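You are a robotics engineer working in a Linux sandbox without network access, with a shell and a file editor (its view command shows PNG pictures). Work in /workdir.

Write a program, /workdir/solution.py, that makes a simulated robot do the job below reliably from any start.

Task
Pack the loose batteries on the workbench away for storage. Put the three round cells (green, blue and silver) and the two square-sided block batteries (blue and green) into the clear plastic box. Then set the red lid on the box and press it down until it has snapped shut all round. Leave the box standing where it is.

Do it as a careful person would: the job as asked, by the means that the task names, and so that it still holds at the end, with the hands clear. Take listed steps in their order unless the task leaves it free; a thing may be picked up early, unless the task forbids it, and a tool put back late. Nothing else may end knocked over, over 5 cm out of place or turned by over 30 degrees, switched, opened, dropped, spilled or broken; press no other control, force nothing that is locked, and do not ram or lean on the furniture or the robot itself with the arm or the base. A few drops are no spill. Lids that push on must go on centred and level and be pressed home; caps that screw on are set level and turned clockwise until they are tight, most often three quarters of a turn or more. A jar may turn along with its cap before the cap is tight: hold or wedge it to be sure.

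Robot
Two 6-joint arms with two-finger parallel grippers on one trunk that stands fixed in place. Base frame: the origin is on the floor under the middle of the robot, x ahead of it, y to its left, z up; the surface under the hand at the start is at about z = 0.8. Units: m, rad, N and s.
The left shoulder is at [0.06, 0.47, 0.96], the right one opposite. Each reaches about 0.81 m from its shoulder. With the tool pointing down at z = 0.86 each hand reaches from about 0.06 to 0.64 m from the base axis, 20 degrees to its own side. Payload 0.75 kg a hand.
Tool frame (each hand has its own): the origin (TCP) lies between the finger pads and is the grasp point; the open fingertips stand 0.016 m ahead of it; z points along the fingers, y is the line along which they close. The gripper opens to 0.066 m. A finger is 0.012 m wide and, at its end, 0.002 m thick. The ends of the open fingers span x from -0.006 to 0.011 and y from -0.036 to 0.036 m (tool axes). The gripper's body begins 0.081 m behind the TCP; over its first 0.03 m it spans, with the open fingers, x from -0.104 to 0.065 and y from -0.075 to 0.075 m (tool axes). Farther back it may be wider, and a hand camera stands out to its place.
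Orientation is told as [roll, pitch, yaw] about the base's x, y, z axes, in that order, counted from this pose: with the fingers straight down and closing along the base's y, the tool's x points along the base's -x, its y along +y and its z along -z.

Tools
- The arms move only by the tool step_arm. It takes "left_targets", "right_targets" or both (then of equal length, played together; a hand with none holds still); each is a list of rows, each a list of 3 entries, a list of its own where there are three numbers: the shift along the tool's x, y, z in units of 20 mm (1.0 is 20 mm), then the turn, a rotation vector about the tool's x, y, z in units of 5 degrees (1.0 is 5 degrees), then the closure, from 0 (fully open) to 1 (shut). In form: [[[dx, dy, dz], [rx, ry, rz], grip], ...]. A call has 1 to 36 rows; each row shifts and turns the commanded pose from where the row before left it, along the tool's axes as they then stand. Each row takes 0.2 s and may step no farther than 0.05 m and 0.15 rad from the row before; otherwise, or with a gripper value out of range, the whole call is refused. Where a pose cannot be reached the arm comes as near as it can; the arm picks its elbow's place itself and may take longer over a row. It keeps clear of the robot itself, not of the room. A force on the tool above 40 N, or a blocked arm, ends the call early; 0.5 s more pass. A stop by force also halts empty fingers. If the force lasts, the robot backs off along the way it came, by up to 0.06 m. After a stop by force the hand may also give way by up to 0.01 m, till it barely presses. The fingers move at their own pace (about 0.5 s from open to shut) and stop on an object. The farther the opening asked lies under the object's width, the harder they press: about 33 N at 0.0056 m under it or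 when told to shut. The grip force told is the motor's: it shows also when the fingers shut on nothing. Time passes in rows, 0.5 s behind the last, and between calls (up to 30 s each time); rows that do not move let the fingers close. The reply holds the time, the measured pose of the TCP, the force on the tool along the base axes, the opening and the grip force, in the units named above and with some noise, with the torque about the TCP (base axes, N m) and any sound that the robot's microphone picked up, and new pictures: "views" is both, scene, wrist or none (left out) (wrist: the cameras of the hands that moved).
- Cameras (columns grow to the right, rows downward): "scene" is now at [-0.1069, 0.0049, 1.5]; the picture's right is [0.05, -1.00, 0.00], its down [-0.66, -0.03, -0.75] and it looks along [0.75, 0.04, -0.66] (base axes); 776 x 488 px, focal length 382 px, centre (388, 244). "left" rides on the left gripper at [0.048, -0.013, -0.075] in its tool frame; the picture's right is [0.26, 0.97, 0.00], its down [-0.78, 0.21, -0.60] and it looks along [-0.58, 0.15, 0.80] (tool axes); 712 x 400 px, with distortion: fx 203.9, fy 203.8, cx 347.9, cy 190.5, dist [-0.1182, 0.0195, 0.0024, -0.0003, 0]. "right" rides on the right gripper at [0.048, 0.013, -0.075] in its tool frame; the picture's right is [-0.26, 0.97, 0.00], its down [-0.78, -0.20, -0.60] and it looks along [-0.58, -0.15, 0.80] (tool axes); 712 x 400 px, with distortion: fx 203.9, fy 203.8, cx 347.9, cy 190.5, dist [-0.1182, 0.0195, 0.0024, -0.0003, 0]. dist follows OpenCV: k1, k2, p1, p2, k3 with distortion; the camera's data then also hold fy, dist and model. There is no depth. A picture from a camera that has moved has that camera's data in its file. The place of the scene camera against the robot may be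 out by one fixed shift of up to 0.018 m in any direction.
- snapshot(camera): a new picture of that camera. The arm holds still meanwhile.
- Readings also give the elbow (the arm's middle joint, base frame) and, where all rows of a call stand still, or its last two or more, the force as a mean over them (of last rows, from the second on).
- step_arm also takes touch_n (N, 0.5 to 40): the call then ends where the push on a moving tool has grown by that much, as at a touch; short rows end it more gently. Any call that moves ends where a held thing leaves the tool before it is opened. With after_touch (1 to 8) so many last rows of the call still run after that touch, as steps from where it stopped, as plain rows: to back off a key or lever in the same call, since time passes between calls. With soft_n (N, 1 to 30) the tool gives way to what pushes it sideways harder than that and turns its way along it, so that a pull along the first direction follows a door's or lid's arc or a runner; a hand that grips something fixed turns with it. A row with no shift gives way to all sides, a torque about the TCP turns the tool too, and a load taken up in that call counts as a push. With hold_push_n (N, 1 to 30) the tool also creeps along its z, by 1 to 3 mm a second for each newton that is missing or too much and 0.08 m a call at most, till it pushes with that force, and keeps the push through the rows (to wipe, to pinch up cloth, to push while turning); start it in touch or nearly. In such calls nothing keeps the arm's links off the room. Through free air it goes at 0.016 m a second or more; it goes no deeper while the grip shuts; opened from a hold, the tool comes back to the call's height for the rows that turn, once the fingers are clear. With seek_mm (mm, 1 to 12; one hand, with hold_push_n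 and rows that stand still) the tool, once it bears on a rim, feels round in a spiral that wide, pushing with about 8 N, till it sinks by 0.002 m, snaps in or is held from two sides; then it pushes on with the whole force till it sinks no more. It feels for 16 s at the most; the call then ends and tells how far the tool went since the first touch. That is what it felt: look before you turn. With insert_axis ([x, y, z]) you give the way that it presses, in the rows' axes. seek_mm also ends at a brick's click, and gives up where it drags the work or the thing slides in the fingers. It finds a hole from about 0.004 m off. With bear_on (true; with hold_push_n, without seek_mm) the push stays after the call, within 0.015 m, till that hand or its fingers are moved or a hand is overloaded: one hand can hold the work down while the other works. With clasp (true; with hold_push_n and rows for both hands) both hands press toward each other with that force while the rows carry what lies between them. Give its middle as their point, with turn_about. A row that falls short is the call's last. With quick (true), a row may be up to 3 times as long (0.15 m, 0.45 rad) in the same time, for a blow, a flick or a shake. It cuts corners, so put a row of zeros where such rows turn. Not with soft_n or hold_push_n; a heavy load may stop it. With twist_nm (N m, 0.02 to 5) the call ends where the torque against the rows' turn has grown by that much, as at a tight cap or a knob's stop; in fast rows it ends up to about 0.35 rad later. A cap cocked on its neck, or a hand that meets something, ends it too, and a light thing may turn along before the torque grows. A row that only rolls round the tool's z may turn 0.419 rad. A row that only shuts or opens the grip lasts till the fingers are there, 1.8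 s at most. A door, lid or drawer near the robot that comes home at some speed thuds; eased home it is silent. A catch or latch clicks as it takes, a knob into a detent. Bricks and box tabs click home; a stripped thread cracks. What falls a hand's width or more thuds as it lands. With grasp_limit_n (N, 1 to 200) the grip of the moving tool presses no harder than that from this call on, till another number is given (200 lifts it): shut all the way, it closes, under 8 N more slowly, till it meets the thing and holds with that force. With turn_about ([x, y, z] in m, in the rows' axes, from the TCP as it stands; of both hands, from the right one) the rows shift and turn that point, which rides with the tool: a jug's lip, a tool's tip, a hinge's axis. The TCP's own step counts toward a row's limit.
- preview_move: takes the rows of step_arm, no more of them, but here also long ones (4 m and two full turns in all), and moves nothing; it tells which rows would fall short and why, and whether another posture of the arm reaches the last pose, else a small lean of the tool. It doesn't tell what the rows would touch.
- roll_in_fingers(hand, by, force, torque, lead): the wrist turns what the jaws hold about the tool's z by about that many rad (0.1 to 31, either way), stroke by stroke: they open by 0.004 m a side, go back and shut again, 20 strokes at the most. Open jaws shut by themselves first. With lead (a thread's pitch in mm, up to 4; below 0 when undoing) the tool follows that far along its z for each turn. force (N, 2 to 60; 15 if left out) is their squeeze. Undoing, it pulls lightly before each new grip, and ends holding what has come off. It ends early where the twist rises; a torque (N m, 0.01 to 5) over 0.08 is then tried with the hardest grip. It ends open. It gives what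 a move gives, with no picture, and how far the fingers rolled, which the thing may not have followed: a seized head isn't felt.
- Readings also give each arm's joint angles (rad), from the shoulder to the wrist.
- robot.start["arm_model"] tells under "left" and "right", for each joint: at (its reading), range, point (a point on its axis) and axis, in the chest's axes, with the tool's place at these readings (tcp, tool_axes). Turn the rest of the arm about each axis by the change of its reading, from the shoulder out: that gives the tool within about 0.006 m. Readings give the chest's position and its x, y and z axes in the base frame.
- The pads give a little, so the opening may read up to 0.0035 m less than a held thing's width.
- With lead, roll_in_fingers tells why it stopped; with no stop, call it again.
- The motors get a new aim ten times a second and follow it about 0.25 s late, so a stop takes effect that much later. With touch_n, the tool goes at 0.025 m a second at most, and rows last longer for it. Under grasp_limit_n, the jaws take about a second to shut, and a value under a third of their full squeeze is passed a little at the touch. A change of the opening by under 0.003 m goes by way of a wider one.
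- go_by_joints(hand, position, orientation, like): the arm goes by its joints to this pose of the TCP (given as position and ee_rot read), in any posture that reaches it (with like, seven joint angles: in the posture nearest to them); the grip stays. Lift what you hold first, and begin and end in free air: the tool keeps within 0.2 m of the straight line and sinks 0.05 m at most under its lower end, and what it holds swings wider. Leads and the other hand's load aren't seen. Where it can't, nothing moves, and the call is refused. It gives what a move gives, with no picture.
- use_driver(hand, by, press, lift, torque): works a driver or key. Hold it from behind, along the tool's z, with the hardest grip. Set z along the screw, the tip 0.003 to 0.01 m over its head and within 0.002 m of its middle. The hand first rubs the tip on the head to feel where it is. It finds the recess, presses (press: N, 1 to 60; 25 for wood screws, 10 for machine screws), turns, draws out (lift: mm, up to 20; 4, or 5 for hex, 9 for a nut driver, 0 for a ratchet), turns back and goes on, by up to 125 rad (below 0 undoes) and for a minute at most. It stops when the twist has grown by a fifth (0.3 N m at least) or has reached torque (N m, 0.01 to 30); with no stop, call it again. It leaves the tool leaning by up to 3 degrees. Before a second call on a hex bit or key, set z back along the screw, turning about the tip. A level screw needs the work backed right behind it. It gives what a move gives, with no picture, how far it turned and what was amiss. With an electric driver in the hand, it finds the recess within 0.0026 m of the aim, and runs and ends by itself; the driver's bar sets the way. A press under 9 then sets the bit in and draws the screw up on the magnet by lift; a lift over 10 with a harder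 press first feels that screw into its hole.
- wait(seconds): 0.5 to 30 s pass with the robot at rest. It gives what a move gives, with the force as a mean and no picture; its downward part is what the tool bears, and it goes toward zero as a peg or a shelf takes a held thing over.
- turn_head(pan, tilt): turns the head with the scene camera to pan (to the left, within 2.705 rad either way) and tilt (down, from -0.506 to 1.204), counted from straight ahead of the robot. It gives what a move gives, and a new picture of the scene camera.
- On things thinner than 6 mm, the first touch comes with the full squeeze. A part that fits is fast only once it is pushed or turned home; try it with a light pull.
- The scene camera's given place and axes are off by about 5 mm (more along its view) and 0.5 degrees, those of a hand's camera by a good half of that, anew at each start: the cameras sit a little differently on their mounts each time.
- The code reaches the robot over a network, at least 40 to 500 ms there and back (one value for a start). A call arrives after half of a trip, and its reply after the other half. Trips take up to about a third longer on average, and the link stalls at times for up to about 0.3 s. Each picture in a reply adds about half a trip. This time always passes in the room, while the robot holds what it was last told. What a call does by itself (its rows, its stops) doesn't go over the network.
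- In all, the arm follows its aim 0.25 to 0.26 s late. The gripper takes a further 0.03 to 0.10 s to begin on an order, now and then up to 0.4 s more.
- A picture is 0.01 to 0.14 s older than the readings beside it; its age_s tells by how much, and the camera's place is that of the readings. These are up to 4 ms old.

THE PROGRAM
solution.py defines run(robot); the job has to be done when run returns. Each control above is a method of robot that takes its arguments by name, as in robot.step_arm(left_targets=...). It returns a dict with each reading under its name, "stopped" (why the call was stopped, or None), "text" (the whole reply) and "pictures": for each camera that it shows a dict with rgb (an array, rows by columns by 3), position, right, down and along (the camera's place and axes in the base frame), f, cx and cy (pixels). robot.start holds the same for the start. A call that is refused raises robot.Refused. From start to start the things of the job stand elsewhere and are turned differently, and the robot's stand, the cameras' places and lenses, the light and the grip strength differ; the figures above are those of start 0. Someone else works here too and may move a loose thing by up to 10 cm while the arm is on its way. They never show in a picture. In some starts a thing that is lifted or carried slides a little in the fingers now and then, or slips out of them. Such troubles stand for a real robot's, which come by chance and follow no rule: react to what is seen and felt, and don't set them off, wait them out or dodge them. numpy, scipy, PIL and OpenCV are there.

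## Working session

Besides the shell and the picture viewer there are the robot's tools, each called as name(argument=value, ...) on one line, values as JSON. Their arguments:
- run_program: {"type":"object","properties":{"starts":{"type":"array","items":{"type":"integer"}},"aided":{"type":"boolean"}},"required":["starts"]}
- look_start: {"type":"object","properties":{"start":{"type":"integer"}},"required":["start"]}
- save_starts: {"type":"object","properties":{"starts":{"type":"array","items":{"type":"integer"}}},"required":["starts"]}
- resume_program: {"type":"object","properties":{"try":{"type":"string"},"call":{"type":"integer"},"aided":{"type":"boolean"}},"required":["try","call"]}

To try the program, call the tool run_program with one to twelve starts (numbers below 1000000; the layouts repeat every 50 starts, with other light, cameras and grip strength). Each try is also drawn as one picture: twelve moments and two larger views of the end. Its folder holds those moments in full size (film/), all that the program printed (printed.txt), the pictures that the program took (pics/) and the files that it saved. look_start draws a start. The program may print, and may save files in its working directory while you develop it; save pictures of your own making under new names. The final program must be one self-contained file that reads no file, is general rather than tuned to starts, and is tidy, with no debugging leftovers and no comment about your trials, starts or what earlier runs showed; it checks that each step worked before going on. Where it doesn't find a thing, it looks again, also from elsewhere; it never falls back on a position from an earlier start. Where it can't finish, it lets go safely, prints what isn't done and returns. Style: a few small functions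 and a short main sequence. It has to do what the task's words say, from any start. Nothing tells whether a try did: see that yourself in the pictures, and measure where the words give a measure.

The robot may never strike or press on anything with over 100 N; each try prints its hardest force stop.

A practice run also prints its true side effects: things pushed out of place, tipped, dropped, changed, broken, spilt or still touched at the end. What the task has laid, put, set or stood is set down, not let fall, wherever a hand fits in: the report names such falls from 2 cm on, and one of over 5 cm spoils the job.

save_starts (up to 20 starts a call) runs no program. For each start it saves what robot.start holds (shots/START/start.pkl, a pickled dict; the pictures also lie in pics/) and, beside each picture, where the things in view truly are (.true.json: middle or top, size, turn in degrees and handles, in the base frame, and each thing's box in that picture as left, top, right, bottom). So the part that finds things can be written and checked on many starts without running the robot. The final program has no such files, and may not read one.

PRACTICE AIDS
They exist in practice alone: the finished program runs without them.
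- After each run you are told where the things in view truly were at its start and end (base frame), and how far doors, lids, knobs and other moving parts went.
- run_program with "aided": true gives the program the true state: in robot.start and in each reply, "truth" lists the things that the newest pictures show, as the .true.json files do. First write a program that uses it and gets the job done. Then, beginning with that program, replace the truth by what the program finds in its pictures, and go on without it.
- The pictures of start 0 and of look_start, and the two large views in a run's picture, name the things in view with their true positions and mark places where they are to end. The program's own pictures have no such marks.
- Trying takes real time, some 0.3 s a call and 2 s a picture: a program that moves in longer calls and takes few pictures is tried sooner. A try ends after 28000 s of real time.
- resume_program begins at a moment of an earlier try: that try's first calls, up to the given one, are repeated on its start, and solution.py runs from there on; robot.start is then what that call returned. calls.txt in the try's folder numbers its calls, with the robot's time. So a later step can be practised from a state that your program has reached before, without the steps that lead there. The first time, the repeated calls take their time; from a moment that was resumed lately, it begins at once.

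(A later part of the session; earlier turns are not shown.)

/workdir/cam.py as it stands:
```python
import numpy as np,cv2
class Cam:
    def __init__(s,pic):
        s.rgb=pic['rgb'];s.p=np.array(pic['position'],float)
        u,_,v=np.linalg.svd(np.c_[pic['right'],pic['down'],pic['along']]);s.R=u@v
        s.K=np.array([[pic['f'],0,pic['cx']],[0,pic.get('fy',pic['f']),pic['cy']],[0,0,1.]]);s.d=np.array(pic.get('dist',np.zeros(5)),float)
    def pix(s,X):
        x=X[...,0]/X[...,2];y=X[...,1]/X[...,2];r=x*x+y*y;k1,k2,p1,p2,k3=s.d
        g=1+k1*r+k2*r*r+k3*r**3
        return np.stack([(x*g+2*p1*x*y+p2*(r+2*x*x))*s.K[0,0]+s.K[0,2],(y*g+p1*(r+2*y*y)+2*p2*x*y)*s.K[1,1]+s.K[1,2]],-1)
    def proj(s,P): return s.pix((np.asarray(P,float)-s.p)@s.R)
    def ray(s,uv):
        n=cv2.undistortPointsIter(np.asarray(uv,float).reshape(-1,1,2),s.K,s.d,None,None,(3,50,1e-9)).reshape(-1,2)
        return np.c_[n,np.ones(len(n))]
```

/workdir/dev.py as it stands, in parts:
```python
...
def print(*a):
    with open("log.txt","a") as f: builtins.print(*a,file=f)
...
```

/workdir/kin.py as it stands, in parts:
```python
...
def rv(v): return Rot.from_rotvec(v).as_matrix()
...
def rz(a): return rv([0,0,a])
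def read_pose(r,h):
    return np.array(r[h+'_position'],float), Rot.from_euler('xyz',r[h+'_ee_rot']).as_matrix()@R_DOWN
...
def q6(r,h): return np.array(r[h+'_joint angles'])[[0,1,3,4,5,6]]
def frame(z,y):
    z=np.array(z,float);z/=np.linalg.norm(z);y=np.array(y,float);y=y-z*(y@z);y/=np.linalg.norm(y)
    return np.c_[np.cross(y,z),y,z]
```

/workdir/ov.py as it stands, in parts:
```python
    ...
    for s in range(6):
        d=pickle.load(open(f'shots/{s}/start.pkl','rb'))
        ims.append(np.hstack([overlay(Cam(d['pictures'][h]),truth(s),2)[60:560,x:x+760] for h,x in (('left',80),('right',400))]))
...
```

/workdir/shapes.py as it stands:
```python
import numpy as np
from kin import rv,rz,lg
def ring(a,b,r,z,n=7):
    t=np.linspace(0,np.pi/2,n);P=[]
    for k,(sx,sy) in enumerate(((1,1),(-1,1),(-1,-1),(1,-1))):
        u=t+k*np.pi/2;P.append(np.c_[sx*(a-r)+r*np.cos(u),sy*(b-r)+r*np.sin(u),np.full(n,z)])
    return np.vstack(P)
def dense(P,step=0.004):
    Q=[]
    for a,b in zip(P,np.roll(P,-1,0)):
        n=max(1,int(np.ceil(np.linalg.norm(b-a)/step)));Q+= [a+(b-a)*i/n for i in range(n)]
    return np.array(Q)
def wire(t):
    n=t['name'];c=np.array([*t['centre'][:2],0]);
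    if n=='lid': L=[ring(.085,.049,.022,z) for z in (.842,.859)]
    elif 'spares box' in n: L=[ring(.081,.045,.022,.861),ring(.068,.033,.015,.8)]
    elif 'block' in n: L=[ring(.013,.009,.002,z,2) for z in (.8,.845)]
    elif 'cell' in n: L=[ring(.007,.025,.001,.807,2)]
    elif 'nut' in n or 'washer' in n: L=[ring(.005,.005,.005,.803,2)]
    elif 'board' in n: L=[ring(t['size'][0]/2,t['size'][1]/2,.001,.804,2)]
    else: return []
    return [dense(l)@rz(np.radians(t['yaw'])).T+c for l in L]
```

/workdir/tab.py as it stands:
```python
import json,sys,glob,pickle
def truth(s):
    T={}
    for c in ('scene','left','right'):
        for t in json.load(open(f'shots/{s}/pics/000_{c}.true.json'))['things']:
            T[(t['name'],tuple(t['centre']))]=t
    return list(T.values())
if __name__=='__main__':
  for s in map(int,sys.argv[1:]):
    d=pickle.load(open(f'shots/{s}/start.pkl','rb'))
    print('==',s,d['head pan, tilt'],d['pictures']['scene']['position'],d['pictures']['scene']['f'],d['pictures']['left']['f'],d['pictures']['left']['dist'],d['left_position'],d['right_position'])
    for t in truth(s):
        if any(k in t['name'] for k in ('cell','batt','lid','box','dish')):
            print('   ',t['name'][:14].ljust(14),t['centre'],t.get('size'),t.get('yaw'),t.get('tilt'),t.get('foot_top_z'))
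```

View /workdir/v/a.png

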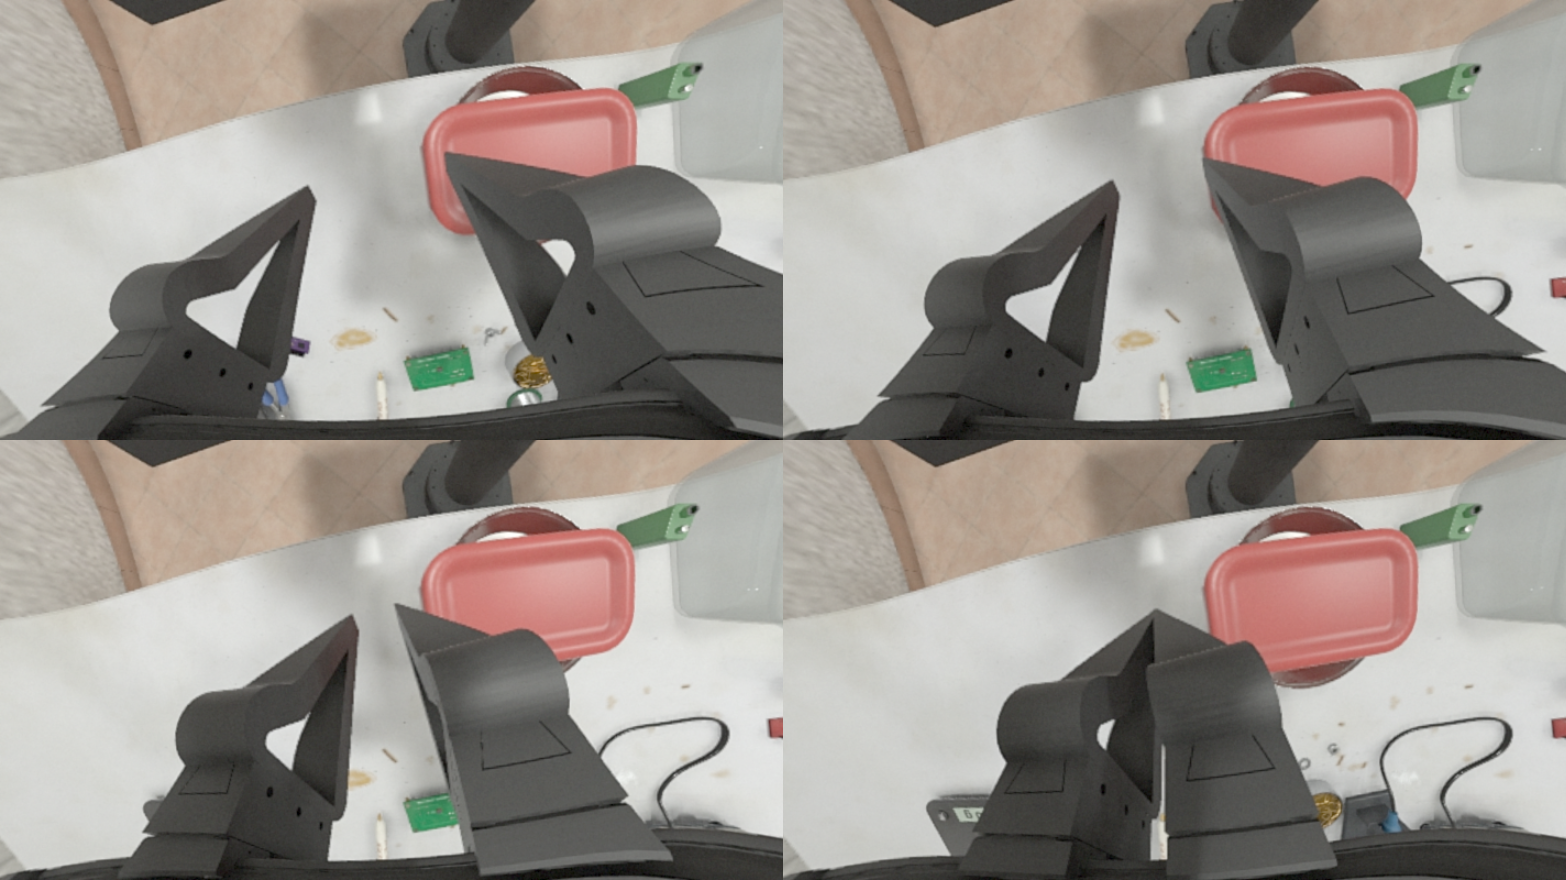

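View /workdir/v/b.png

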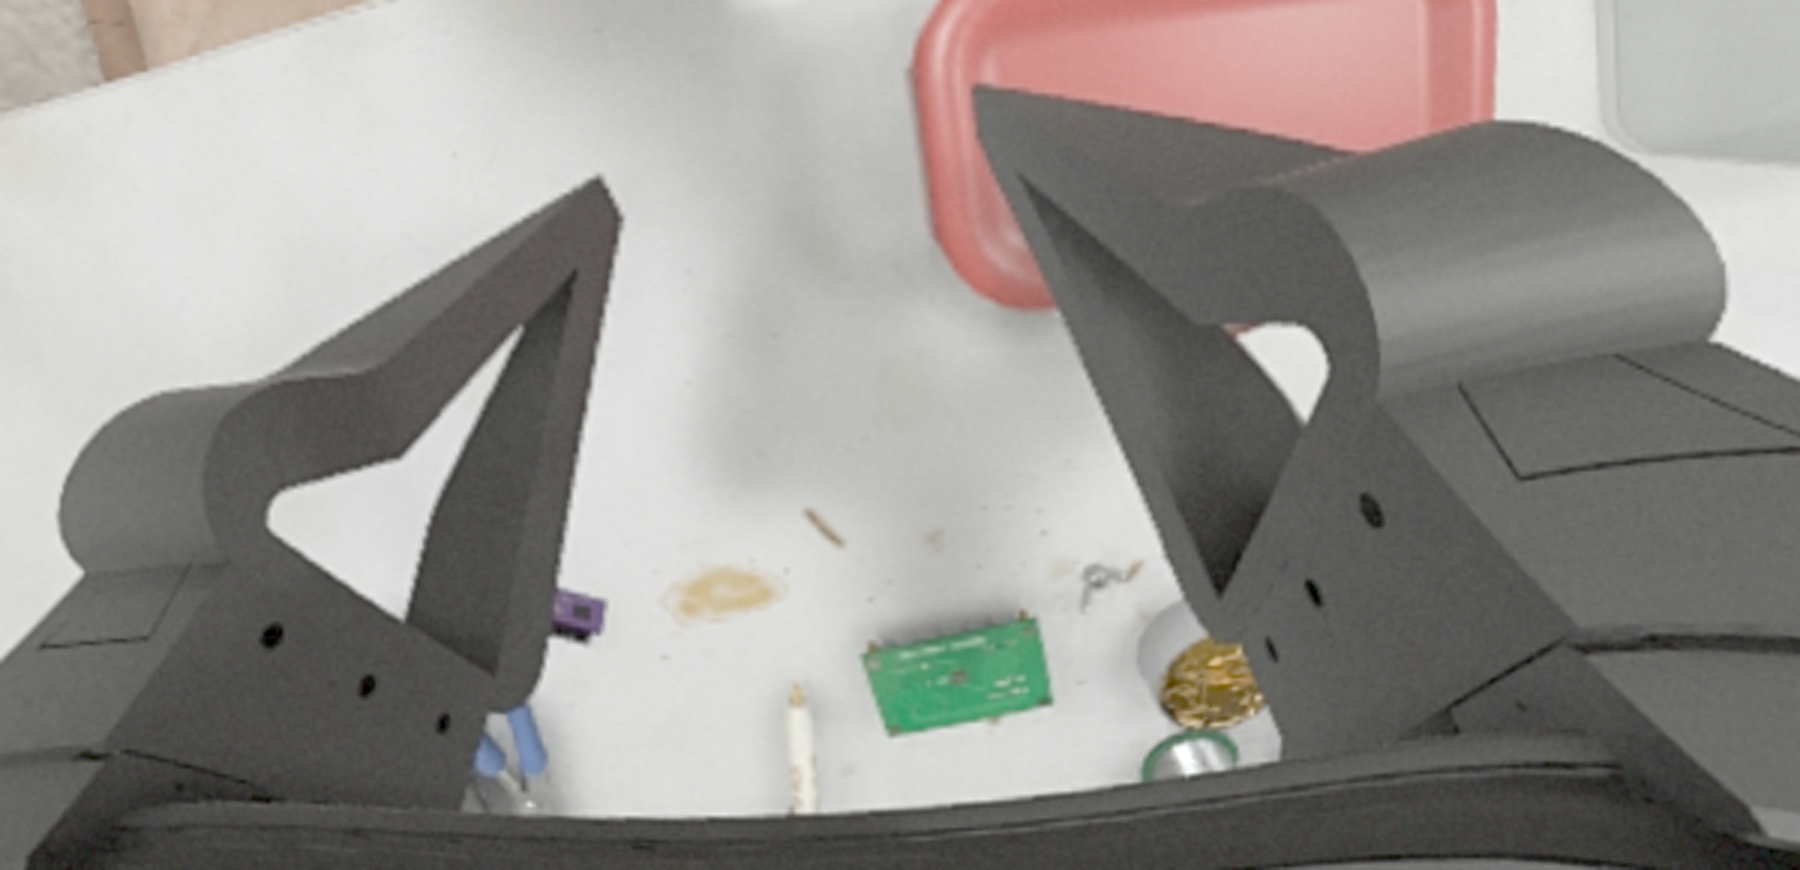

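```bash
cd /workdir && cat > f1.py <<'E'
from cam import *
from kin import *
import pickle
np.set_printoptions(precision=1,suppress=True)
L=pickle.load(open('runs/005_start0/log.pkl','rb'))
F=[l for l in L if l['tag']=='finger' and l['cam']=='right'][:4]
c=Cam(F[0]['pic']);p,R=read_pose(F[0]['r'],'right');cp=R.T@(c.p-p);cR=R.T@c.R
print(cp*1e3)
def z(u,v): return ((u+.5)/3-.5+80,(v+.5)/3-.5+110)
def m(u,v): return ((u%783+.5)/1.1-.5,(v%440+.5)/1.1-.5)
def on(uv,y):
    d=cR@c.ray(uv)[0];return (cp+d*(y-cp[1])/d[1])*1e3
for n,uv in dict(tipP=(600,176),tipM=(622,217),edgeM=(545,670),edgeP=(365,370),b1=(290,383),b2=(225,420),b3=(205,480),b4=(228,562),base=(108,750),holeTip=(577,268),bm=(500,712),bm2=(463,805)).items(): print(n,on(z(*uv),-.033))
for n,uv in dict(tipP=(974,86),tipM=(979,135),edgeM=(1200,615),b1=(1260,186),b3=(1378,380),base=(1575,630),holeTip=(1018,172)).items(): print(n,on(z(*uv),.033))
def tri(obs):
    A=np.zeros((3,3));b=np.zeros(3)
    for uv,w,s in obs:
        d=cR@c.ray(uv)[0];d/=np.linalg.norm(d);o=cp.copy();d[1]*=s;o[1]=o[1]*s-w/2
        M=np.eye(3)-np.outer(d,d);A+=M;b+=M@o
    return np.linalg.solve(A,b)*1e3
print('tip',tri([(z(600,176),.066,-1),(z(974,86),.066,1),(m(395,604),.02,1),(m(353,615),.02,-1),(m(1156,609),0,1)]))
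print('bulge outer foot',tri([(z(86,570),.066,-1),(z(1710,342),.066,1),(m(565,716),.02,1),(m(1277,728),0,1),(m(187,764),.02,-1)]))
print('bulge inner foot',tri([(z(228,562),.066,-1),(z(1380,402),.066,1),(m(448,733),.02,1)]))
print('base outer',tri([(m(42,405),.066,-1),(m(1545,351),.043,1),(m(628,798),.02,1),(m(1316,807),0,1),(m(143,833),.02,-1)]))
# outer ridge line from two planes
def plane(a,b,w,s):
    n=np.cross(cR@c.ray(a)[0],cR@c.ray(b)[0]);n/=np.linalg.norm(n);n[1]*=s;o=cp.copy();o[1]=o[1]*s-w/2;return n,n@o
P=[plane(z(600,176),z(275,375),.066,-1),plane(z(990,87),z(1345,152),.066,1),plane(m(398,604),m(480,633),.02,1),plane(m(1154,609),m(1082,676),0,-1)]
for zz in(.016,0,-.02,-.04):
    A=np.array([n[:2] for n,d in P]);b=np.array([d-n[2]*zz for n,d in P]);print(zz,np.linalg.lstsq(A,b,rcond=None)[0]*1e3)
E
python3 f1.py
```

```text
[ 48.1  12.5 -74.8]
tipP [  8.  -33.   11.2]
tipM [ -0.6 -33.   11.3]
edgeM [-15.  -33.  -53.6]
edgeP [ 21.5 -33.  -42.5]
b1 [ 26.  -33.  -47.8]
b2 [ 28.  -33.  -52.8]
b3 [ 26.5 -33.  -56.4]
b4 [ 22.  -33.  -59.5]
base [ 21.3 -33.  -69.2]
holeTip [  3.9 -33.   -7.9]
bm [ -9.7 -33.  -59.2]
bm2 [ -8.3 -33.  -66.8]
tipP [-5.1 33.  39. ]
tipM [-16.7  33.   39.9]
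edgeM [-18.  33. -54.]
b1 [ 25.5  33.  -47.1]
b3 [ 21.8  33.  -58.3]
base [ 20.7  33.  -68.7]
holeTip [-7.5 33.   9.1]
tip [10.  -2.5  6.4]
bulge outer foot [ 19.7  19.9 -58.1]
bulge inner foot [ 19.1   3.4 -57.6]
base outer [ 19.8  20.3 -68.4]
0.016 [ 6.7 -2. ]
0 [10.4  3.4]
-0.02 [15.  10.1]
-0.04 [19.5 16.9]
```

```bash
cd /workdir && cat > edge.py <<'E'
import numpy as np,cv2
from scipy.ndimage import gaussian_filter1d
from scipy.optimize import least_squares
def sample(img,uv):
    uv=uv.astype(np.float32)
    return cv2.remap(img,uv[...,0],uv[...,1],cv2.INTER_LINEAR,borderMode=cv2.BORDER_REPLICATE)
def find_edges(ch,uv,n,reach,signed=True):
    """offset along n of the steepest fall of ch; strength"""
    s=np.arange(-reach-2,reach+2.01,0.5)
    prof=sample(ch,uv[:,None]+n[:,None]*s[None,:,None])
    g=-gaussian_filter1d(prof,1.4,axis=1,order=1,mode='nearest')*2
    if g.ndim==3: g=np.linalg.norm(g,axis=2)
    elif not signed: g=np.abs(g)
    k=np.argmax((g*np.exp(-0.5*(s/(reach))**2))[:,4:-4],1)+4;i=np.arange(len(k))
    a,b,c=g[i,k-1],g[i,k],g[i,k+1]
    peak=(b>=a)&(b>=c)
    off=s[k]+0.25*np.clip((c-a)/np.maximum(2*b-a-c,1e-6),-1,1)
    H,W=ch.shape[:2];ins=(uv[:,0]>3)&(uv[:,0]<W-4)&(uv[:,1]>3)&(uv[:,1]<H-4)
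    return off,b*peak*ins
E
cat > f2.py <<'E'
from cam import *
from kin import *
from edge import *
import pickle,scipy.sparse as sp
np.set_printoptions(precision=2,suppress=True,linewidth=200)
views=[];keys=[]
def add(key,pic,r,h):
    c=Cam(pic);p,R=read_pose(r,h);c.p=R.T@(c.p-p);c.R=R.T@c.R;c.w=r[h+'_width'];c.h=h
    if key not in keys: keys.append(key)
    c.k=keys.index(key);g=c.rgb.max(2).astype(np.float32);c.ch=-g;c.ch0=-np.minimum(g,np.percentile(g,80)*0.55);views.append(c)
for s in range(20):
    d=pickle.load(open(f'shots/{s}/start.pkl','rb'))
    for h in('left','right'): add((s,h),d['pictures'][h],d,h)
for s in(0,1,2,4):
    for l in pickle.load(open(f'runs/005_start{s}/log.pkl','rb')):
        if l['tag']=='finger': add((s,l['cam']),l['pic'],l['r'],l['cam'])
for h in('left','right'):
    V=[v for v in views if v.h==h];p=np.mean([v.p for v in V],0);R=Rot.from_matrix([v.R for v in V]).mean().as_matrix()
    print(h,(p*1e3).round(2),R.T.round(4).tolist())
    for v in V: v.p,v.R=p,R
# tip z, tip xP, tip xM, tip y in, tip y out, ridge x,y at -30, back edge x,y at -50, bulge x,z,r,yout
S0=np.array([15,6,-5,0,1,19,15,-16,0,21,-52,7,20.])
def model(S,v,cp):
    zt,xp,xm,yi,yo,xr,yr,xb,yb,bx,bz,br,by=S/1e3;out=[]
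    for s in(-1,1):
        def seg(a,b,n,flip):
            a=np.array(a);b=np.array(b);a[1]=s*(a[1]+v.w/2);b[1]=s*(b[1]+v.w/2)
            t=(np.arange(n)+.7)/(n+.4);P=a+(b-a)*t[:,None];out.append((P,P+(b-a)*0.01*flip*s))
        seg([xp,yo,zt],[xr,yr,-.03],14,1)
        if v.w>0.04 or (v.w>0.015 and s*v.p[1]<0):
            seg([xm,yi,zt],[xb,yb,-.05],14,-1)
            seg([xp-.002,yi,zt],[xm+.002,yi,zt],2,-1)
        a=np.radians(np.linspace(-25,25,6));f=lambda a:np.c_[bx+br*np.cos(a),np.full(6,s*(by+v.w/2)),bz+br*np.sin(a)]
        out.append((f(a),f(a-0.01*s)))
        d=np.array([cp[0]-bx,cp[2]-bz]);a=np.arctan2(d[1],d[0])+np.arccos(br/np.linalg.norm(d));x,z=bx+br*np.cos(a),bz+br*np.sin(a)
        seg([x,.013,z],[x,by-.003,z],3,1)
    return np.vstack([o[0] for o in out]),np.vstack([o[1] for o in out])
def proj(S,v,m):
    cp=v.p+m[:3]/1e3;R=rv(np.radians(m[3:]))@v.R;P,Q=model(S,v,cp)
    u=v.pix((P-cp)@R);t=v.pix((Q-cp)@R)-u;t/=np.linalg.norm(t,axis=1)[:,None]
    return u,np.c_[t[:,1],-t[:,0]]
M=np.zeros((len(keys),6));S=S0.copy();sig=np.array([2,2,2,.3,.3,.3])
for it,reach in enumerate([25,15,10,8,5,4,3,3,2,2,2]):
    n=len(S);H=np.zeros((n+M.size,)*2);g=np.zeros(n+M.size);rs=[]
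    for v in views:
        u,nn=proj(S,v,M[v.k]);off,st=find_edges(v.ch0 if reach>4 else v.ch,u,nn,reach);w=(st>8)/(1+(off/(reach/5))**2)/max(.4,reach/5)**2
        J=[]
        for i in range(n+6):
            d=np.zeros(n+6);d[i]=1e-3;J.append(((proj(S+d[:n],v,M[v.k]+d[n:])[0]-u)*nn).sum(1)/1e-3)
        J=np.array(J).T;ix=np.r_[np.arange(n),n+6*v.k+np.arange(6)]
        H[np.ix_(ix,ix)]+=J.T@(J*w[:,None]);g[ix]+=J.T@(w*off);rs+=list(off[st>8])
    pr=np.r_[np.full(n,1/9.),np.tile(1/sig**2,len(M))];H+=np.diag(pr);g-=pr*np.r_[S-S0,M.ravel()]
    d=np.linalg.solve(H,g);S+=d[:n];M+=d[n:].reshape(-1,6)
    print(reach,np.median(np.abs(rs)).round(2),S)
print(np.sqrt(np.diag(np.linalg.inv(H)))[:n+12]);print(M.std(0),M.mean(0));print(M[:10]);print(np.linalg.norm(M[:,:3],axis=1))
pickle.dump(dict(zip(keys,M)),open('mounts.pkl','wb'))
ims=[]
for v in [views[i] for i in(0,3,41,43)]:
    im=cv2.resize(v.rgb[...,::-1],None,fx=2,fy=2);u,nn=proj(S,v,M[v.k])
    for a,b in zip(u*2+.5,nn): cv2.line(im,tuple(a.round().astype(int)),tuple((a+6*b).round().astype(int)),(0,255,255))
    ims.append(im[250:700,180:1230])
cv2.imwrite('v/a.png',np.vstack(ims[1:3]))
E
python3 f2.py
```

```text
left [ 48.11 -12.78 -74.11] [[0.2567, 0.9665, -0.0002], [-0.7757, 0.2059, -0.5966], [-0.5765, 0.1533, 0.8026]]
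right [ 48.23  12.72 -74.76] [[-0.2554, 0.9668, -0.0004], [-0.7759, -0.2052, -0.5966], [-0.5769, -0.1521, 0.8025]]
25 5.07 [ 16.54   7.15  -2.87   0.9    1.26  18.09  18.66 -21.02   3.69  17.19 -51.78  10.49  22.59]
15 1.06 [ 15.39   7.89  -1.46   0.27   0.91  17.55  19.79 -23.37   5.4   17.95 -50.73   9.32  24.38]
10 0.42 [ 14.83   8.05  -1.16   0.05   1.03  17.42  20.08 -24.02   5.87  18.45 -50.51   8.8   24.7 ]
8 0.33 [ 14.68   8.05  -1.07   0.     1.18  17.41  20.11 -24.25   6.    18.55 -50.44   8.69  24.81]
5 0.3 [ 14.69   8.01  -1.07   0.01   1.32  17.38  20.22 -24.53   6.16  18.54 -50.41   8.68  24.93]
4 0.66 [ 14.96   8.47  -1.33  -0.23   0.69  17.53  20.23 -25.02   6.28  18.67 -50.35   8.61  24.96]
3 0.19 [ 15.     8.47  -1.38  -0.24   0.81  17.52  20.34 -25.21   6.36  18.61 -50.35   8.68  25.05]
3 0.17 [ 15.02   8.45  -1.4   -0.24   0.89  17.51  20.41 -25.28   6.39  18.6  -50.33   8.69  25.09]
2 0.14 [ 15.07   8.42  -1.42  -0.22   0.94  17.51  20.42 -25.39   6.45  18.56 -50.32   8.72  25.16]
2 0.14 [ 15.09   8.4   -1.43  -0.21   0.99  17.5   20.44 -25.45   6.48  18.59 -50.31   8.68  25.18]
2 0.14 [ 15.11   8.37  -1.44  -0.2    1.06  17.51  20.41 -25.46   6.49  18.57 -50.31   8.7   25.19]
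[0.33 0.32 0.32 0.03 0.11 0.32 0.16 0.34 0.05 0.32 0.31 0.07 0.03 0.31 0.09 0.32 0.04 0.06 0.03 0.31 0.08 0.32 0.04 0.06 0.03]
[2.2  1.51 2.72 0.3  0.24 0.22] [ 0.08  0.31 -0.09 -0.07 -0.    0.01]
[[ 1.55  1.   -4.75 -0.47  0.12 -0.41]
 [ 3.23  3.67 -3.96 -0.04  0.11  0.02]
 [-2.12  0.89  1.17 -0.37 -0.13 -0.  ]
 [-1.24 -2.29  2.39  0.33 -0.17  0.22]
 [ 1.9   0.39 -0.13 -0.49 -0.09 -0.15]
 [-1.32  2.22  1.35  0.17 -0.23 -0.16]
 [-0.15  0.53 -0.38 -0.24  0.05 -0.29]
 [-3.83  0.21  5.92 -0.06  0.04  0.18]
 [-2.36 -0.87  3.84 -0.03  0.31 -0.4 ]
 [-2.94  1.63 -0.58 -0.09 -0.43  0.14]]
[5.1  6.29 2.57 3.53 1.95 2.91 0.68 7.05 4.59 3.42 2.84 2.17 4.83 3.   2.57 3.43 3.14 4.32 2.04 2.95 4.6  1.15 4.11 5.09 2.67 3.82 3.43 3.81 5.   2.46 4.91 4.7  2.54 3.78 5.01 2.6  3.94 3.64 4.73
 2.41]
```

View /workdir/v/a.png

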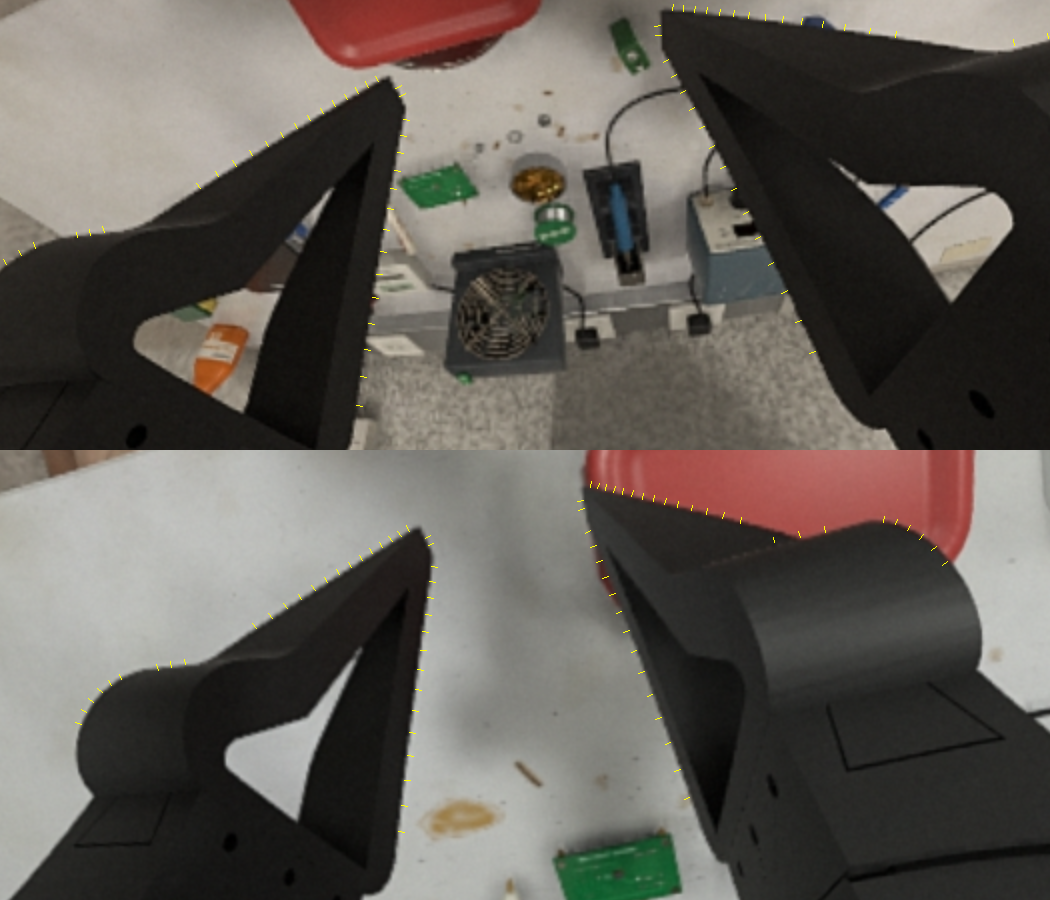

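```bash
cd /workdir && cat > g1.py <<'E'
from cam import *
from kin import *
from edge import *
from shapes import ring
import pickle,sys
from tab import truth
np.set_printoptions(precision=2,suppress=True,linewidth=200)
NOM={'left':([48.11,-12.78,-74.11],[[0.2567, 0.9665, -0.0002], [-0.7757, 0.2059, -0.5966], [-0.5765, 0.1533, 0.8026]]),'right':([48.23,12.72,-74.76],[[-0.2554, 0.9668, -0.0004], [-0.7759, -0.2052, -0.5966], [-0.5769, -0.1521, 0.8025]])}
MO=pickle.load(open('mounts.pkl','rb'))
def mount(s,h):
    m=MO[s,h];return (np.array(NOM[h][0])+m[:3])/1e3,rv(np.radians(m[3:]))@Rot.from_matrix(np.array(NOM[h][1]).T).as_matrix()
def hull(P,eye):
    D=P-eye;D=D/np.linalg.norm(D,axis=1)[:,None];m=D.mean(0);F=frame(m,[0.3,0.5,0.1]);Q=D@F
    ix=cv2.convexHull((Q[:,:2]/Q[:,2:]).astype(np.float32)*1000,returnPoints=False)[:,0]
    return ix,D[ix]
def silhouette(P,eye,step):
    ix,D=hull(P,eye);L=np.linalg.norm(np.roll(D,-1,0)-D,axis=1);c=np.r_[0,np.cumsum(L)]
    s=np.arange(step/2,c[-1],step);k=np.searchsorted(c,s)-1;t=(s-c[k])/L[k]
    return ix[k],np.roll(ix,-1)[k],t[:,None]
def finger_mask(c,cp,cR,w):
    m=np.zeros(c.rgb.shape[:2],np.uint8)
    for s in(-1,1):
        for P in([[9,0,16],[-2,0,16],[9,2,16],[-2,2,16],[20,26,-42],[20,4,-42],[-26,5,-50],[-26,26,-50]],[[x,y,z] for y in(4,26) for x,z in((-26,-50),(18,-41),(24,-43),(28,-50),(26,-56),(22,-72),(-20,-72))]):
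            P=np.array(P)/1e3;P[:,1]=s*(P[:,1]+w/2);a,b,t=silhouette(P,cp,0.02);X=(P[a]*(1-t)+P[b]*t-cp)@cR
            X[:,2]=np.maximum(X[:,2],np.hypot(X[:,0],X[:,1])/3)
            cv2.fillPoly(m,[c.pix(X).round().astype(np.int32)],1)
    m[-45:]=1
    return cv2.dilate(m,np.ones((9,9)))
# lid a,b,r,h,rho,taper, block a,b,r,h, cell r,l
G0=np.array([84.5,49,22,17,4,0.5,13,8.75,2,45,7,24.5])
def shape(n,G):
    a,b,r,h,rho,tp,ba,bb,br,bh,cr,cl=G/1e3
    if n=='lid':
        return np.vstack([ring(a,b,r,.842)]+[ring(a-tp-d,b-tp-d,r-tp-d,.842+h-rho+rho*np.sin(t)) for t in np.radians([0,22,45,68,90]) for d in [rho*(1-np.cos(t))]])
    if n=='block': return np.vstack([ring(ba,bb,br,.8+z,3) for z in(0,bh)])
    t=np.linspace(0,2*np.pi,16,endpoint=False)
    return np.vstack([np.c_[cr*np.cos(t),np.full(16,y),.8068+cr*np.sin(t)] for y in(-cl,cl)])
def chans(rgb):
    f=rgb.astype(np.float32);v=f.reshape(-1,3)[::7];l=v.min(1);wh=np.median(v[l>np.percentile(l,75)],0);f=f/wh.astype(np.float32)*180
    r,g,b=f[...,0],f[...,1],f[...,2]
    return dict(red=r-(g+b)/2,green=g-(r+b)/2,blue=b-(r+g)/2,dark=-f.min(2),rgb=f,R=(r>1.7*g)&(r-g>35)&(r>1.7*b),G=(g>1.25*r)&(g>1.15*b)&(g-r>15),B=(b>1.4*r)&(b>1.15*g)&(b-r>20))
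def objects(s):
    O=[];T=truth(s);bl=sorted([t for t in T if 'block' in t['name']],key=lambda t:-t['centre'][1])
    for t in T:
        n=t['name'];pose=(np.array([*t['centre'][:2],0]),rz(np.radians(t.get('yaw',0))))
        if n=='lid':O.append(('lid','red',pose))
        elif 'block' in n:O.append(('block','blue' if t is bl[0] else 'green',pose))
        elif 'cell' in n and 'silver' not in n:O.append(('cell',n.split()[0],pose))
    return O
def campose(v,d):
    R=rv(np.radians(d[3:]))@v.tR;p=v.tp+d[:3]/1e3
    return p+R@v.mp,R@v.mR
def points(v,G):
    return [shape(n,G)@R.T+p for n,c,(p,R) in v.O]
def setup(v,G,d):
    cp,cR=campose(v,d);v.S=[]
    for P,(n,c,_) in zip(points(v,G),v.O):
        a,b,t=silhouette(P,cp,0.012);X=(P[a]*(1-t)+P[b]*t-cp)@cR;ok=X[:,2]>np.hypot(X[:,0],X[:,1])/2.2
        u=v.pix(X);ok&=(u>4).all(1)&(u<[707,395]).all(1);ui=np.clip(u,0,[711,399]).astype(int);ok&=v.fm[ui[:,1],ui[:,0]]==0
        v.S.append((a[ok],b[ok],t[ok]))
def proj(v,PP,d,dt=0):
    cp,cR=campose(v,d)
    return [v.pix((P[a]*(1-t-dt)+P[b]*(t+dt)-cp)@cR) for P,(a,b,t) in zip(PP,v.S)]
def measure(v,G,d,reach):
    setup(v,G,d);PP=points(v,G);U=proj(v,PP,d);U2=proj(v,PP,d,1e-3);out=[]
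    for u,u2,(n,c,_) in zip(U,U2,v.O):
        if len(u)==0: out.append((u,u,u[:,0],u[:,0]));continue
        t=u2-u;t/=np.linalg.norm(t,axis=1)[:,None];nn=np.c_[t[:,1],-t[:,0]]
        off,st=find_edges(v.C[c if reach>3 else 'dark'],u,nn,reach)
        e=u+nn*off[:,None];M=v.C[c[0].upper()].astype(np.float32)
        ok=(st>6)&(sample(M,(e-2.5*nn)[None])[0]>.5)&(sample(v.C['rgb'],(e+2.5*nn)[None])[0].min(1)>75)
        out.append((u,nn,off,ok*1.))
    return [np.concatenate(x) for x in zip(*out)]
def lin(v,G,d,reach,withG=False):
    u,nn,off,ok=measure(v,G,d,reach);sg=max(.4,reach/4);w=ok/(1+(off/sg)**2)/sg**2;PP=points(v,G);J=[]
    for i in range(6): J.append(((np.vstack(proj(v,PP,d+np.eye(6)[i]*1e-3))-u)*nn).sum(1)/1e-3)
    if withG:
        for i in range(len(G)): J.append(((np.vstack(proj(v,points(v,G+np.eye(len(G))[i]*1e-3),d))-u)*nn).sum(1)/1e-3)
    J=np.array(J).T;v.res=off[ok>0];v.dbg=(u,nn,off,ok)
    return J.T@(J*w[:,None]),J.T@(w*off)
PR=np.array([1/100]*3+[1/25]*3)
def load(s,run):
    V=[]
    for l in pickle.load(open(f'runs/{run}_start{s}/log.pkl','rb')):
        if l['tag']!='cal':continue
        v=Cam(l['pic']);v.h=l['cam'];v.r=l['r'];v.s=s;v.tp,v.tR=read_pose(v.r,v.h);v.mp,v.mR=mount(s,v.h);v.O=objects(s);v.C=chans(v.rgb);v.fm=finger_mask(v,v.mp,v.mR,v.r[v.h+'_width']);V.append(v)
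    return V
def coarse(v,G):
    best=[];B={c:cv2.GaussianBlur(v.C[c[0].upper()].astype(np.float32),(0,0),3) for c in('red','green','blue')}
    setup(v,G,np.zeros(6));PP=points(v,G);U=proj(v,PP,np.zeros(6));U2=proj(v,PP,np.zeros(6),1e-3);N=[]
    for u,u2 in zip(U,U2): t=u2-u;t/=np.linalg.norm(t,axis=1)[:,None]+1e-12;N.append(np.c_[t[:,1],-t[:,0]])
    g=np.arange(-6,6.1,1.5)
    for a in np.stack(np.meshgrid(g,g,g),-1).reshape(-1,3):
        d=np.r_[0,0,0,a];sc=0
        for u,n,(nm,c,_) in zip(proj(v,PP,d),N,v.O):
            if len(u): sc+=(sample(B[c],(u-4*n)[None])-sample(B[c],(u+4*n)[None])).sum()
        best.append((sc,tuple(d)))
    return np.array(max(best)[1])
if __name__=='__main__':
  out=[]
  for s in(0,1,2,4):
    V=load(s,'005');G=G0.copy()
    for v in V:
        v.d=coarse(v,G)
        for reach in(12,10,8,8,6,6,4,4,3,3):
            H,g=lin(v,G,v.d,reach);v.d=v.d+np.linalg.solve(H+np.diag(PR),g-PR*v.d)
    for it in range(5):
        HG=np.eye(len(G));gG=G0-G
        for v in V:
            H,g=lin(v,G,v.d,2,True);v.Hi=np.linalg.inv(H[:6,:6]+np.diag(PR));v.B=H[:6,6:];v.g=g[:6]-PR*v.d
            if np.median(np.abs(v.res))<0.6: HG=HG+H[6:,6:]-v.B.T@v.Hi@v.B;gG=gG+g[6:]-v.B.T@v.Hi@v.g
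        dG=np.linalg.solve(HG,gG);G+=dG
        for v in V: v.d=v.d+v.Hi@(v.g-v.B@dG)
    print(s,G,np.median([np.median(np.abs(v.res)) for v in V]))
    for v in V:
        out.append(dict(s=s,h=v.h,r=v.r,d=v.d,cov=v.Hi,n=len(v.res),res=np.median(np.abs(v.res))))
        if s==0 and len(out)%3==0: print(v.h,v.d,np.sqrt(np.diag(v.Hi)),len(v.res),np.median(np.abs(v.res)).round(2),q6(v.r,v.h))
    if s==0:
        ims=[]
        for v in V[::18]:
            im=cv2.resize(v.rgb[...,::-1],None,fx=2,fy=2)
            for a,o in zip(v.dbg[0]*2+.5,v.dbg[3]): cv2.circle(im,tuple(a.round().astype(int)),1,(0,255,255) if o else (255,0,255),-1)
            ims.append(im[:600,300:1100])
        cv2.imwrite('v/a.png',np.vstack([np.hstack(ims[:2]),np.hstack(ims[2:])]))
  pickle.dump(out,open('gt.pkl','wb'))
E
time python3 g1.py
```

```text
Traceback (most recent call last):
  File "/workdir/g1.py", line 106, in <module>
    H,g=lin(v,G,v.d,reach);v.d=v.d+np.linalg.solve(H+np.diag(PR),g-PR*v.d)
        ~~~^^^^^^^^^^^^^^^
  File "/workdir/g1.py", line 75, in lin
    u,nn,off,ok=measure(v,G,d,reach);sg=max(.4,reach/4);w=ok/(1+(off/sg)**2)/sg**2;PP=points(v,G);J=[]
                ~~~~~~~^^^^^^^^^^^^^
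  File "/workdir/g1.py", line 65, in measure
    setup(v,G,d);PP=points(v,G);U=proj(v,PP,d);U2=proj(v,PP,d,1e-3);out=[]
    ~~~~~^^^^^^^
  File "/workdir/g1.py", line 59, in setup
    u=v.pix(X);ok&=(u>4).all(1)&(u<[707,395]).all(1);ui=np.clip(u,0,[711,399]).astype(int);ok&=v.fm[ui[:,1],ui[:,0]]==0
  File "/workdir/cam.py", line 8, in pix
    x=X[...,0]/X[...,2];y=X[...,1]/X[...,2];r=x*x+y*y;k1,k2,p1,p2,k3=s.d
                                                      ^^^^^^^^^^^^^^
ValueError: too many values to unpack (expected 5)

real	0m2.883s
user	0m2.210s
sys	0m0.660s
```

View /workdir/v/a.png

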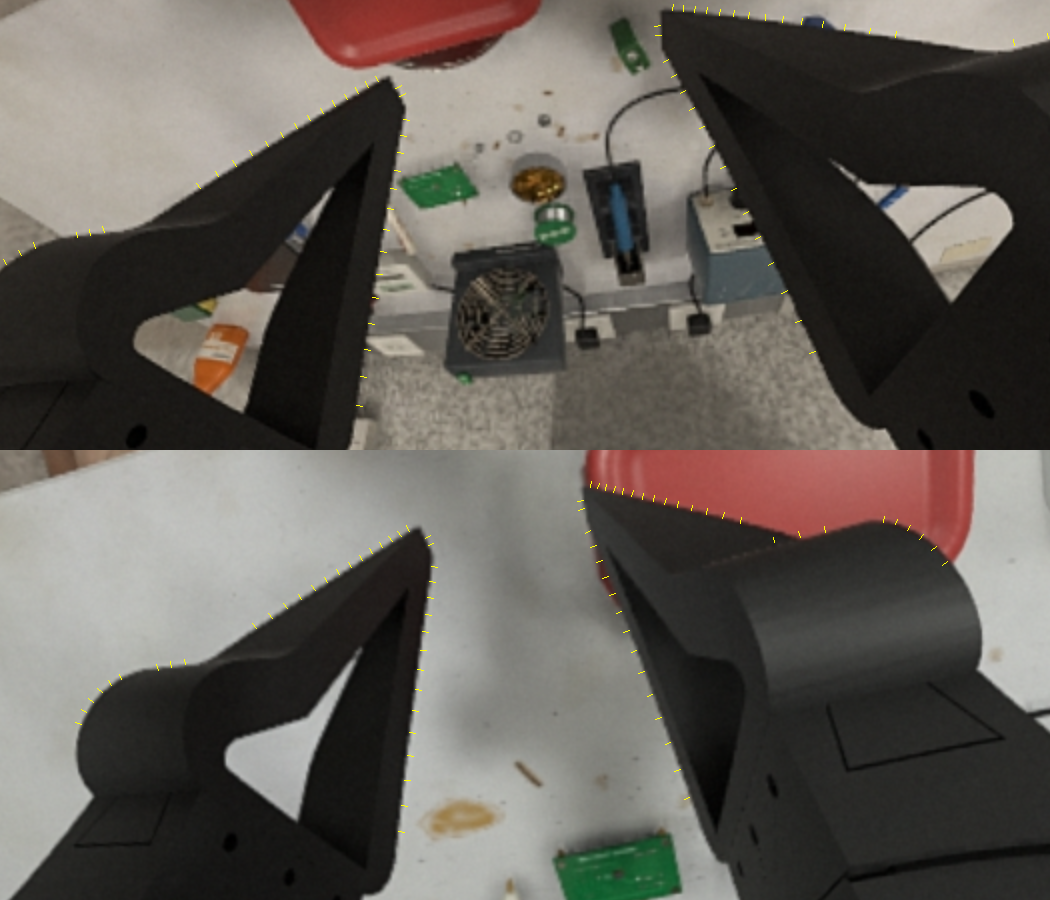

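```bash
cd /workdir && sed -i 's/s\.d\b/s.dist/g' cam.py && time python3 g1.py
```

```text
0 [84.49 48.49 29.17 15.99  3.14 -0.24 12.91  8.36  2.46 43.69  6.82 24.58] 0.11820731312036514
right [-0.98  0.99  1.35 -1.08 -2.22  3.32] [0.73 0.36 0.23 0.14 0.27 0.04] 127 0.12 [ 0.53 -0.14  2.07  0.17  0.69 -2.08]
right [-1.72  1.88  1.37  1.83 -0.37  4.02] [1.77 0.52 0.85 0.16 0.54 0.09] 69 0.1 [0.84 0.24 1.4  0.13 1.45 0.94]
right [-2.71  1.59  0.88 -1.   -0.12  3.62] [0.53 0.29 0.66 0.09 0.18 0.07] 94 0.11 [ 1.11  0.03  1.98 -0.58  0.78  1.87]
right [-0.64  0.63 -0.72  1.42 -0.31  4.19] [0.52 0.3  0.54 0.15 0.24 0.05] 99 0.1 [ 0.56  0.49  1.21  0.07  1.36 -0.84]
right [-1.41  1.92 -0.19  0.91 -0.24  4.31] [1.55 0.39 1.15 0.22 0.57 0.17] 55 0.12 [ 0.87  0.69  0.84 -0.02  1.54  2.87]
right [ 0.26  0.15  1.22  2.08 -2.61  2.83] [0.38 0.24 0.11 0.09 0.18 0.04] 160 0.12 [ 0.36  0.29  1.64  0.61  1.29 -0.34]
right [ 0.66  1.96  2.75  1.62 -1.71  3.05] [0.37 0.34 0.62 0.1  0.19 0.05] 105 0.17 [0.8  0.24 1.71 0.44 0.95 1.76]
right [-2.83  1.13  0.01  2.77 -0.71  4.03] [1.69 1.25 0.35 0.38 0.59 0.09] 98 0.13 [0.55 0.47 1.11 0.17 1.8  0.31]
right [-0.77  2.73 -2.86 -1.66  2.89  3.46] [0.97 0.36 0.8  0.17 0.32 0.09] 74 0.11 [ 1.13  0.66  0.96 -0.74  1.76  2.9 ]
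right [-0.28  0.62  0.04  1.53 -1.09  3.83] [0.46 0.29 0.38 0.13 0.21 0.05] 106 0.11 [ 0.52  0.45  1.32  0.26  1.28 -1.23]
right [-1.19  2.59 -1.4  -0.61  1.18  3.98] [1.18 0.37 1.17 0.22 0.56 0.13] 53 0.12 [ 1.1   0.38  1.44 -0.33  1.28  2.9 ]
right [-2.26  2.07 -0.47  1.71  0.2   4.17] [0.89 0.66 0.26 0.2  0.33 0.08] 107 0.13 [ 0.7   0.28  1.43 -0.03  1.53  0.56]
left [ 1.99  4.17 -2.31  0.89  1.7   1.14] [5.84 5.34 3.51 1.16 0.81 1.19] 21 0.12 [0.67 0.39 1.27 0.64 1.33 2.08]
left [ 0.44  1.1  -1.91  0.65  2.01  2.49] [0.91 0.7  2.26 0.26 0.53 0.16] 40 0.13 [ 0.74  0.24  1.68  0.36  0.94 -0.48]
left [-0.1   0.5  -0.99  1.7   0.01  3.29] [0.8  1.73 0.82 0.49 0.31 0.15] 57 0.2 [0.9  0.78 0.67 0.08 1.75 1.3 ]
left [-2.11 -0.2  -1.9   0.48  2.18  1.79] [1.86 1.39 1.68 0.39 0.48 0.11] 50 0.12 [0.48 0.32 1.46 0.75 1.08 1.59]
left [-0.94  1.08 -2.81 -0.07  1.04  2.77] [1.43 1.1  0.73 0.32 0.43 0.09] 49 0.1 [0.86 0.26 1.53 0.04 0.81 2.8 ]
left [ 2.89  1.52 -1.31 -0.68  0.74  2.83] [0.53 0.34 0.59 0.07 0.19 0.05] 90 0.14 [ 1.33  0.49  1.31 -0.67  0.88 -1.9 ]
left [-0.6   0.45 -1.37  0.99 -0.03  3.39] [1.21 0.5  0.49 0.09 0.3  0.04] 87 0.15 [ 0.91  0.76  0.5  -0.07  1.76 -2.8 ]
left [-1.54  2.22 -1.    0.46  0.37  3.19] [1.44 0.66 0.51 0.25 0.45 0.08] 70 0.16 [0.74 0.7  0.75 0.04 1.55 0.04]
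left [ 0.98  1.89 -0.43 -0.52 -0.06  3.3 ] [1.4  0.38 0.58 0.18 0.52 0.05] 61 0.11 [ 0.99  0.71  0.88 -0.49  1.29 -0.69]
left [3.76 0.96 0.78 1.52 0.09 3.22] [1.25 3.13 4.85 0.89 0.74 0.35] 39 0.12 [ 1.03  0.41  1.28 -0.05  1.6   0.69]
left [ 3.   -3.01  4.   -0.54 -0.04  3.81] [0.81 2.26 2.03 0.67 0.38 0.27] 50 0.08 [ 1.24  0.74  0.96 -0.76  1.5   0.35]
left [-0.84  1.01 -2.05  2.12  1.99  1.66] [0.74 0.34 0.72 0.11 0.24 0.08] 80 0.17 [ 0.53  0.56  1.21  0.75  1.62 -1.08]
1 [84.38 48.39 29.13 15.47  2.16 -0.37 12.66  8.3   1.95 43.63  6.78 24.78] 0.11488799005746841
2 [84.26 48.28 29.08 16.02  2.45 -0.27 12.76  8.26  2.31 43.66  6.68 24.84] 0.11861961893737316
4 [84.34 48.29 29.01 15.76  2.2  -0.25 12.71  8.21  2.25 43.66  6.7  24.55] 0.11713485419750214
real	1m43.536s
user	1m40.698s
sys	0m1.380s
```

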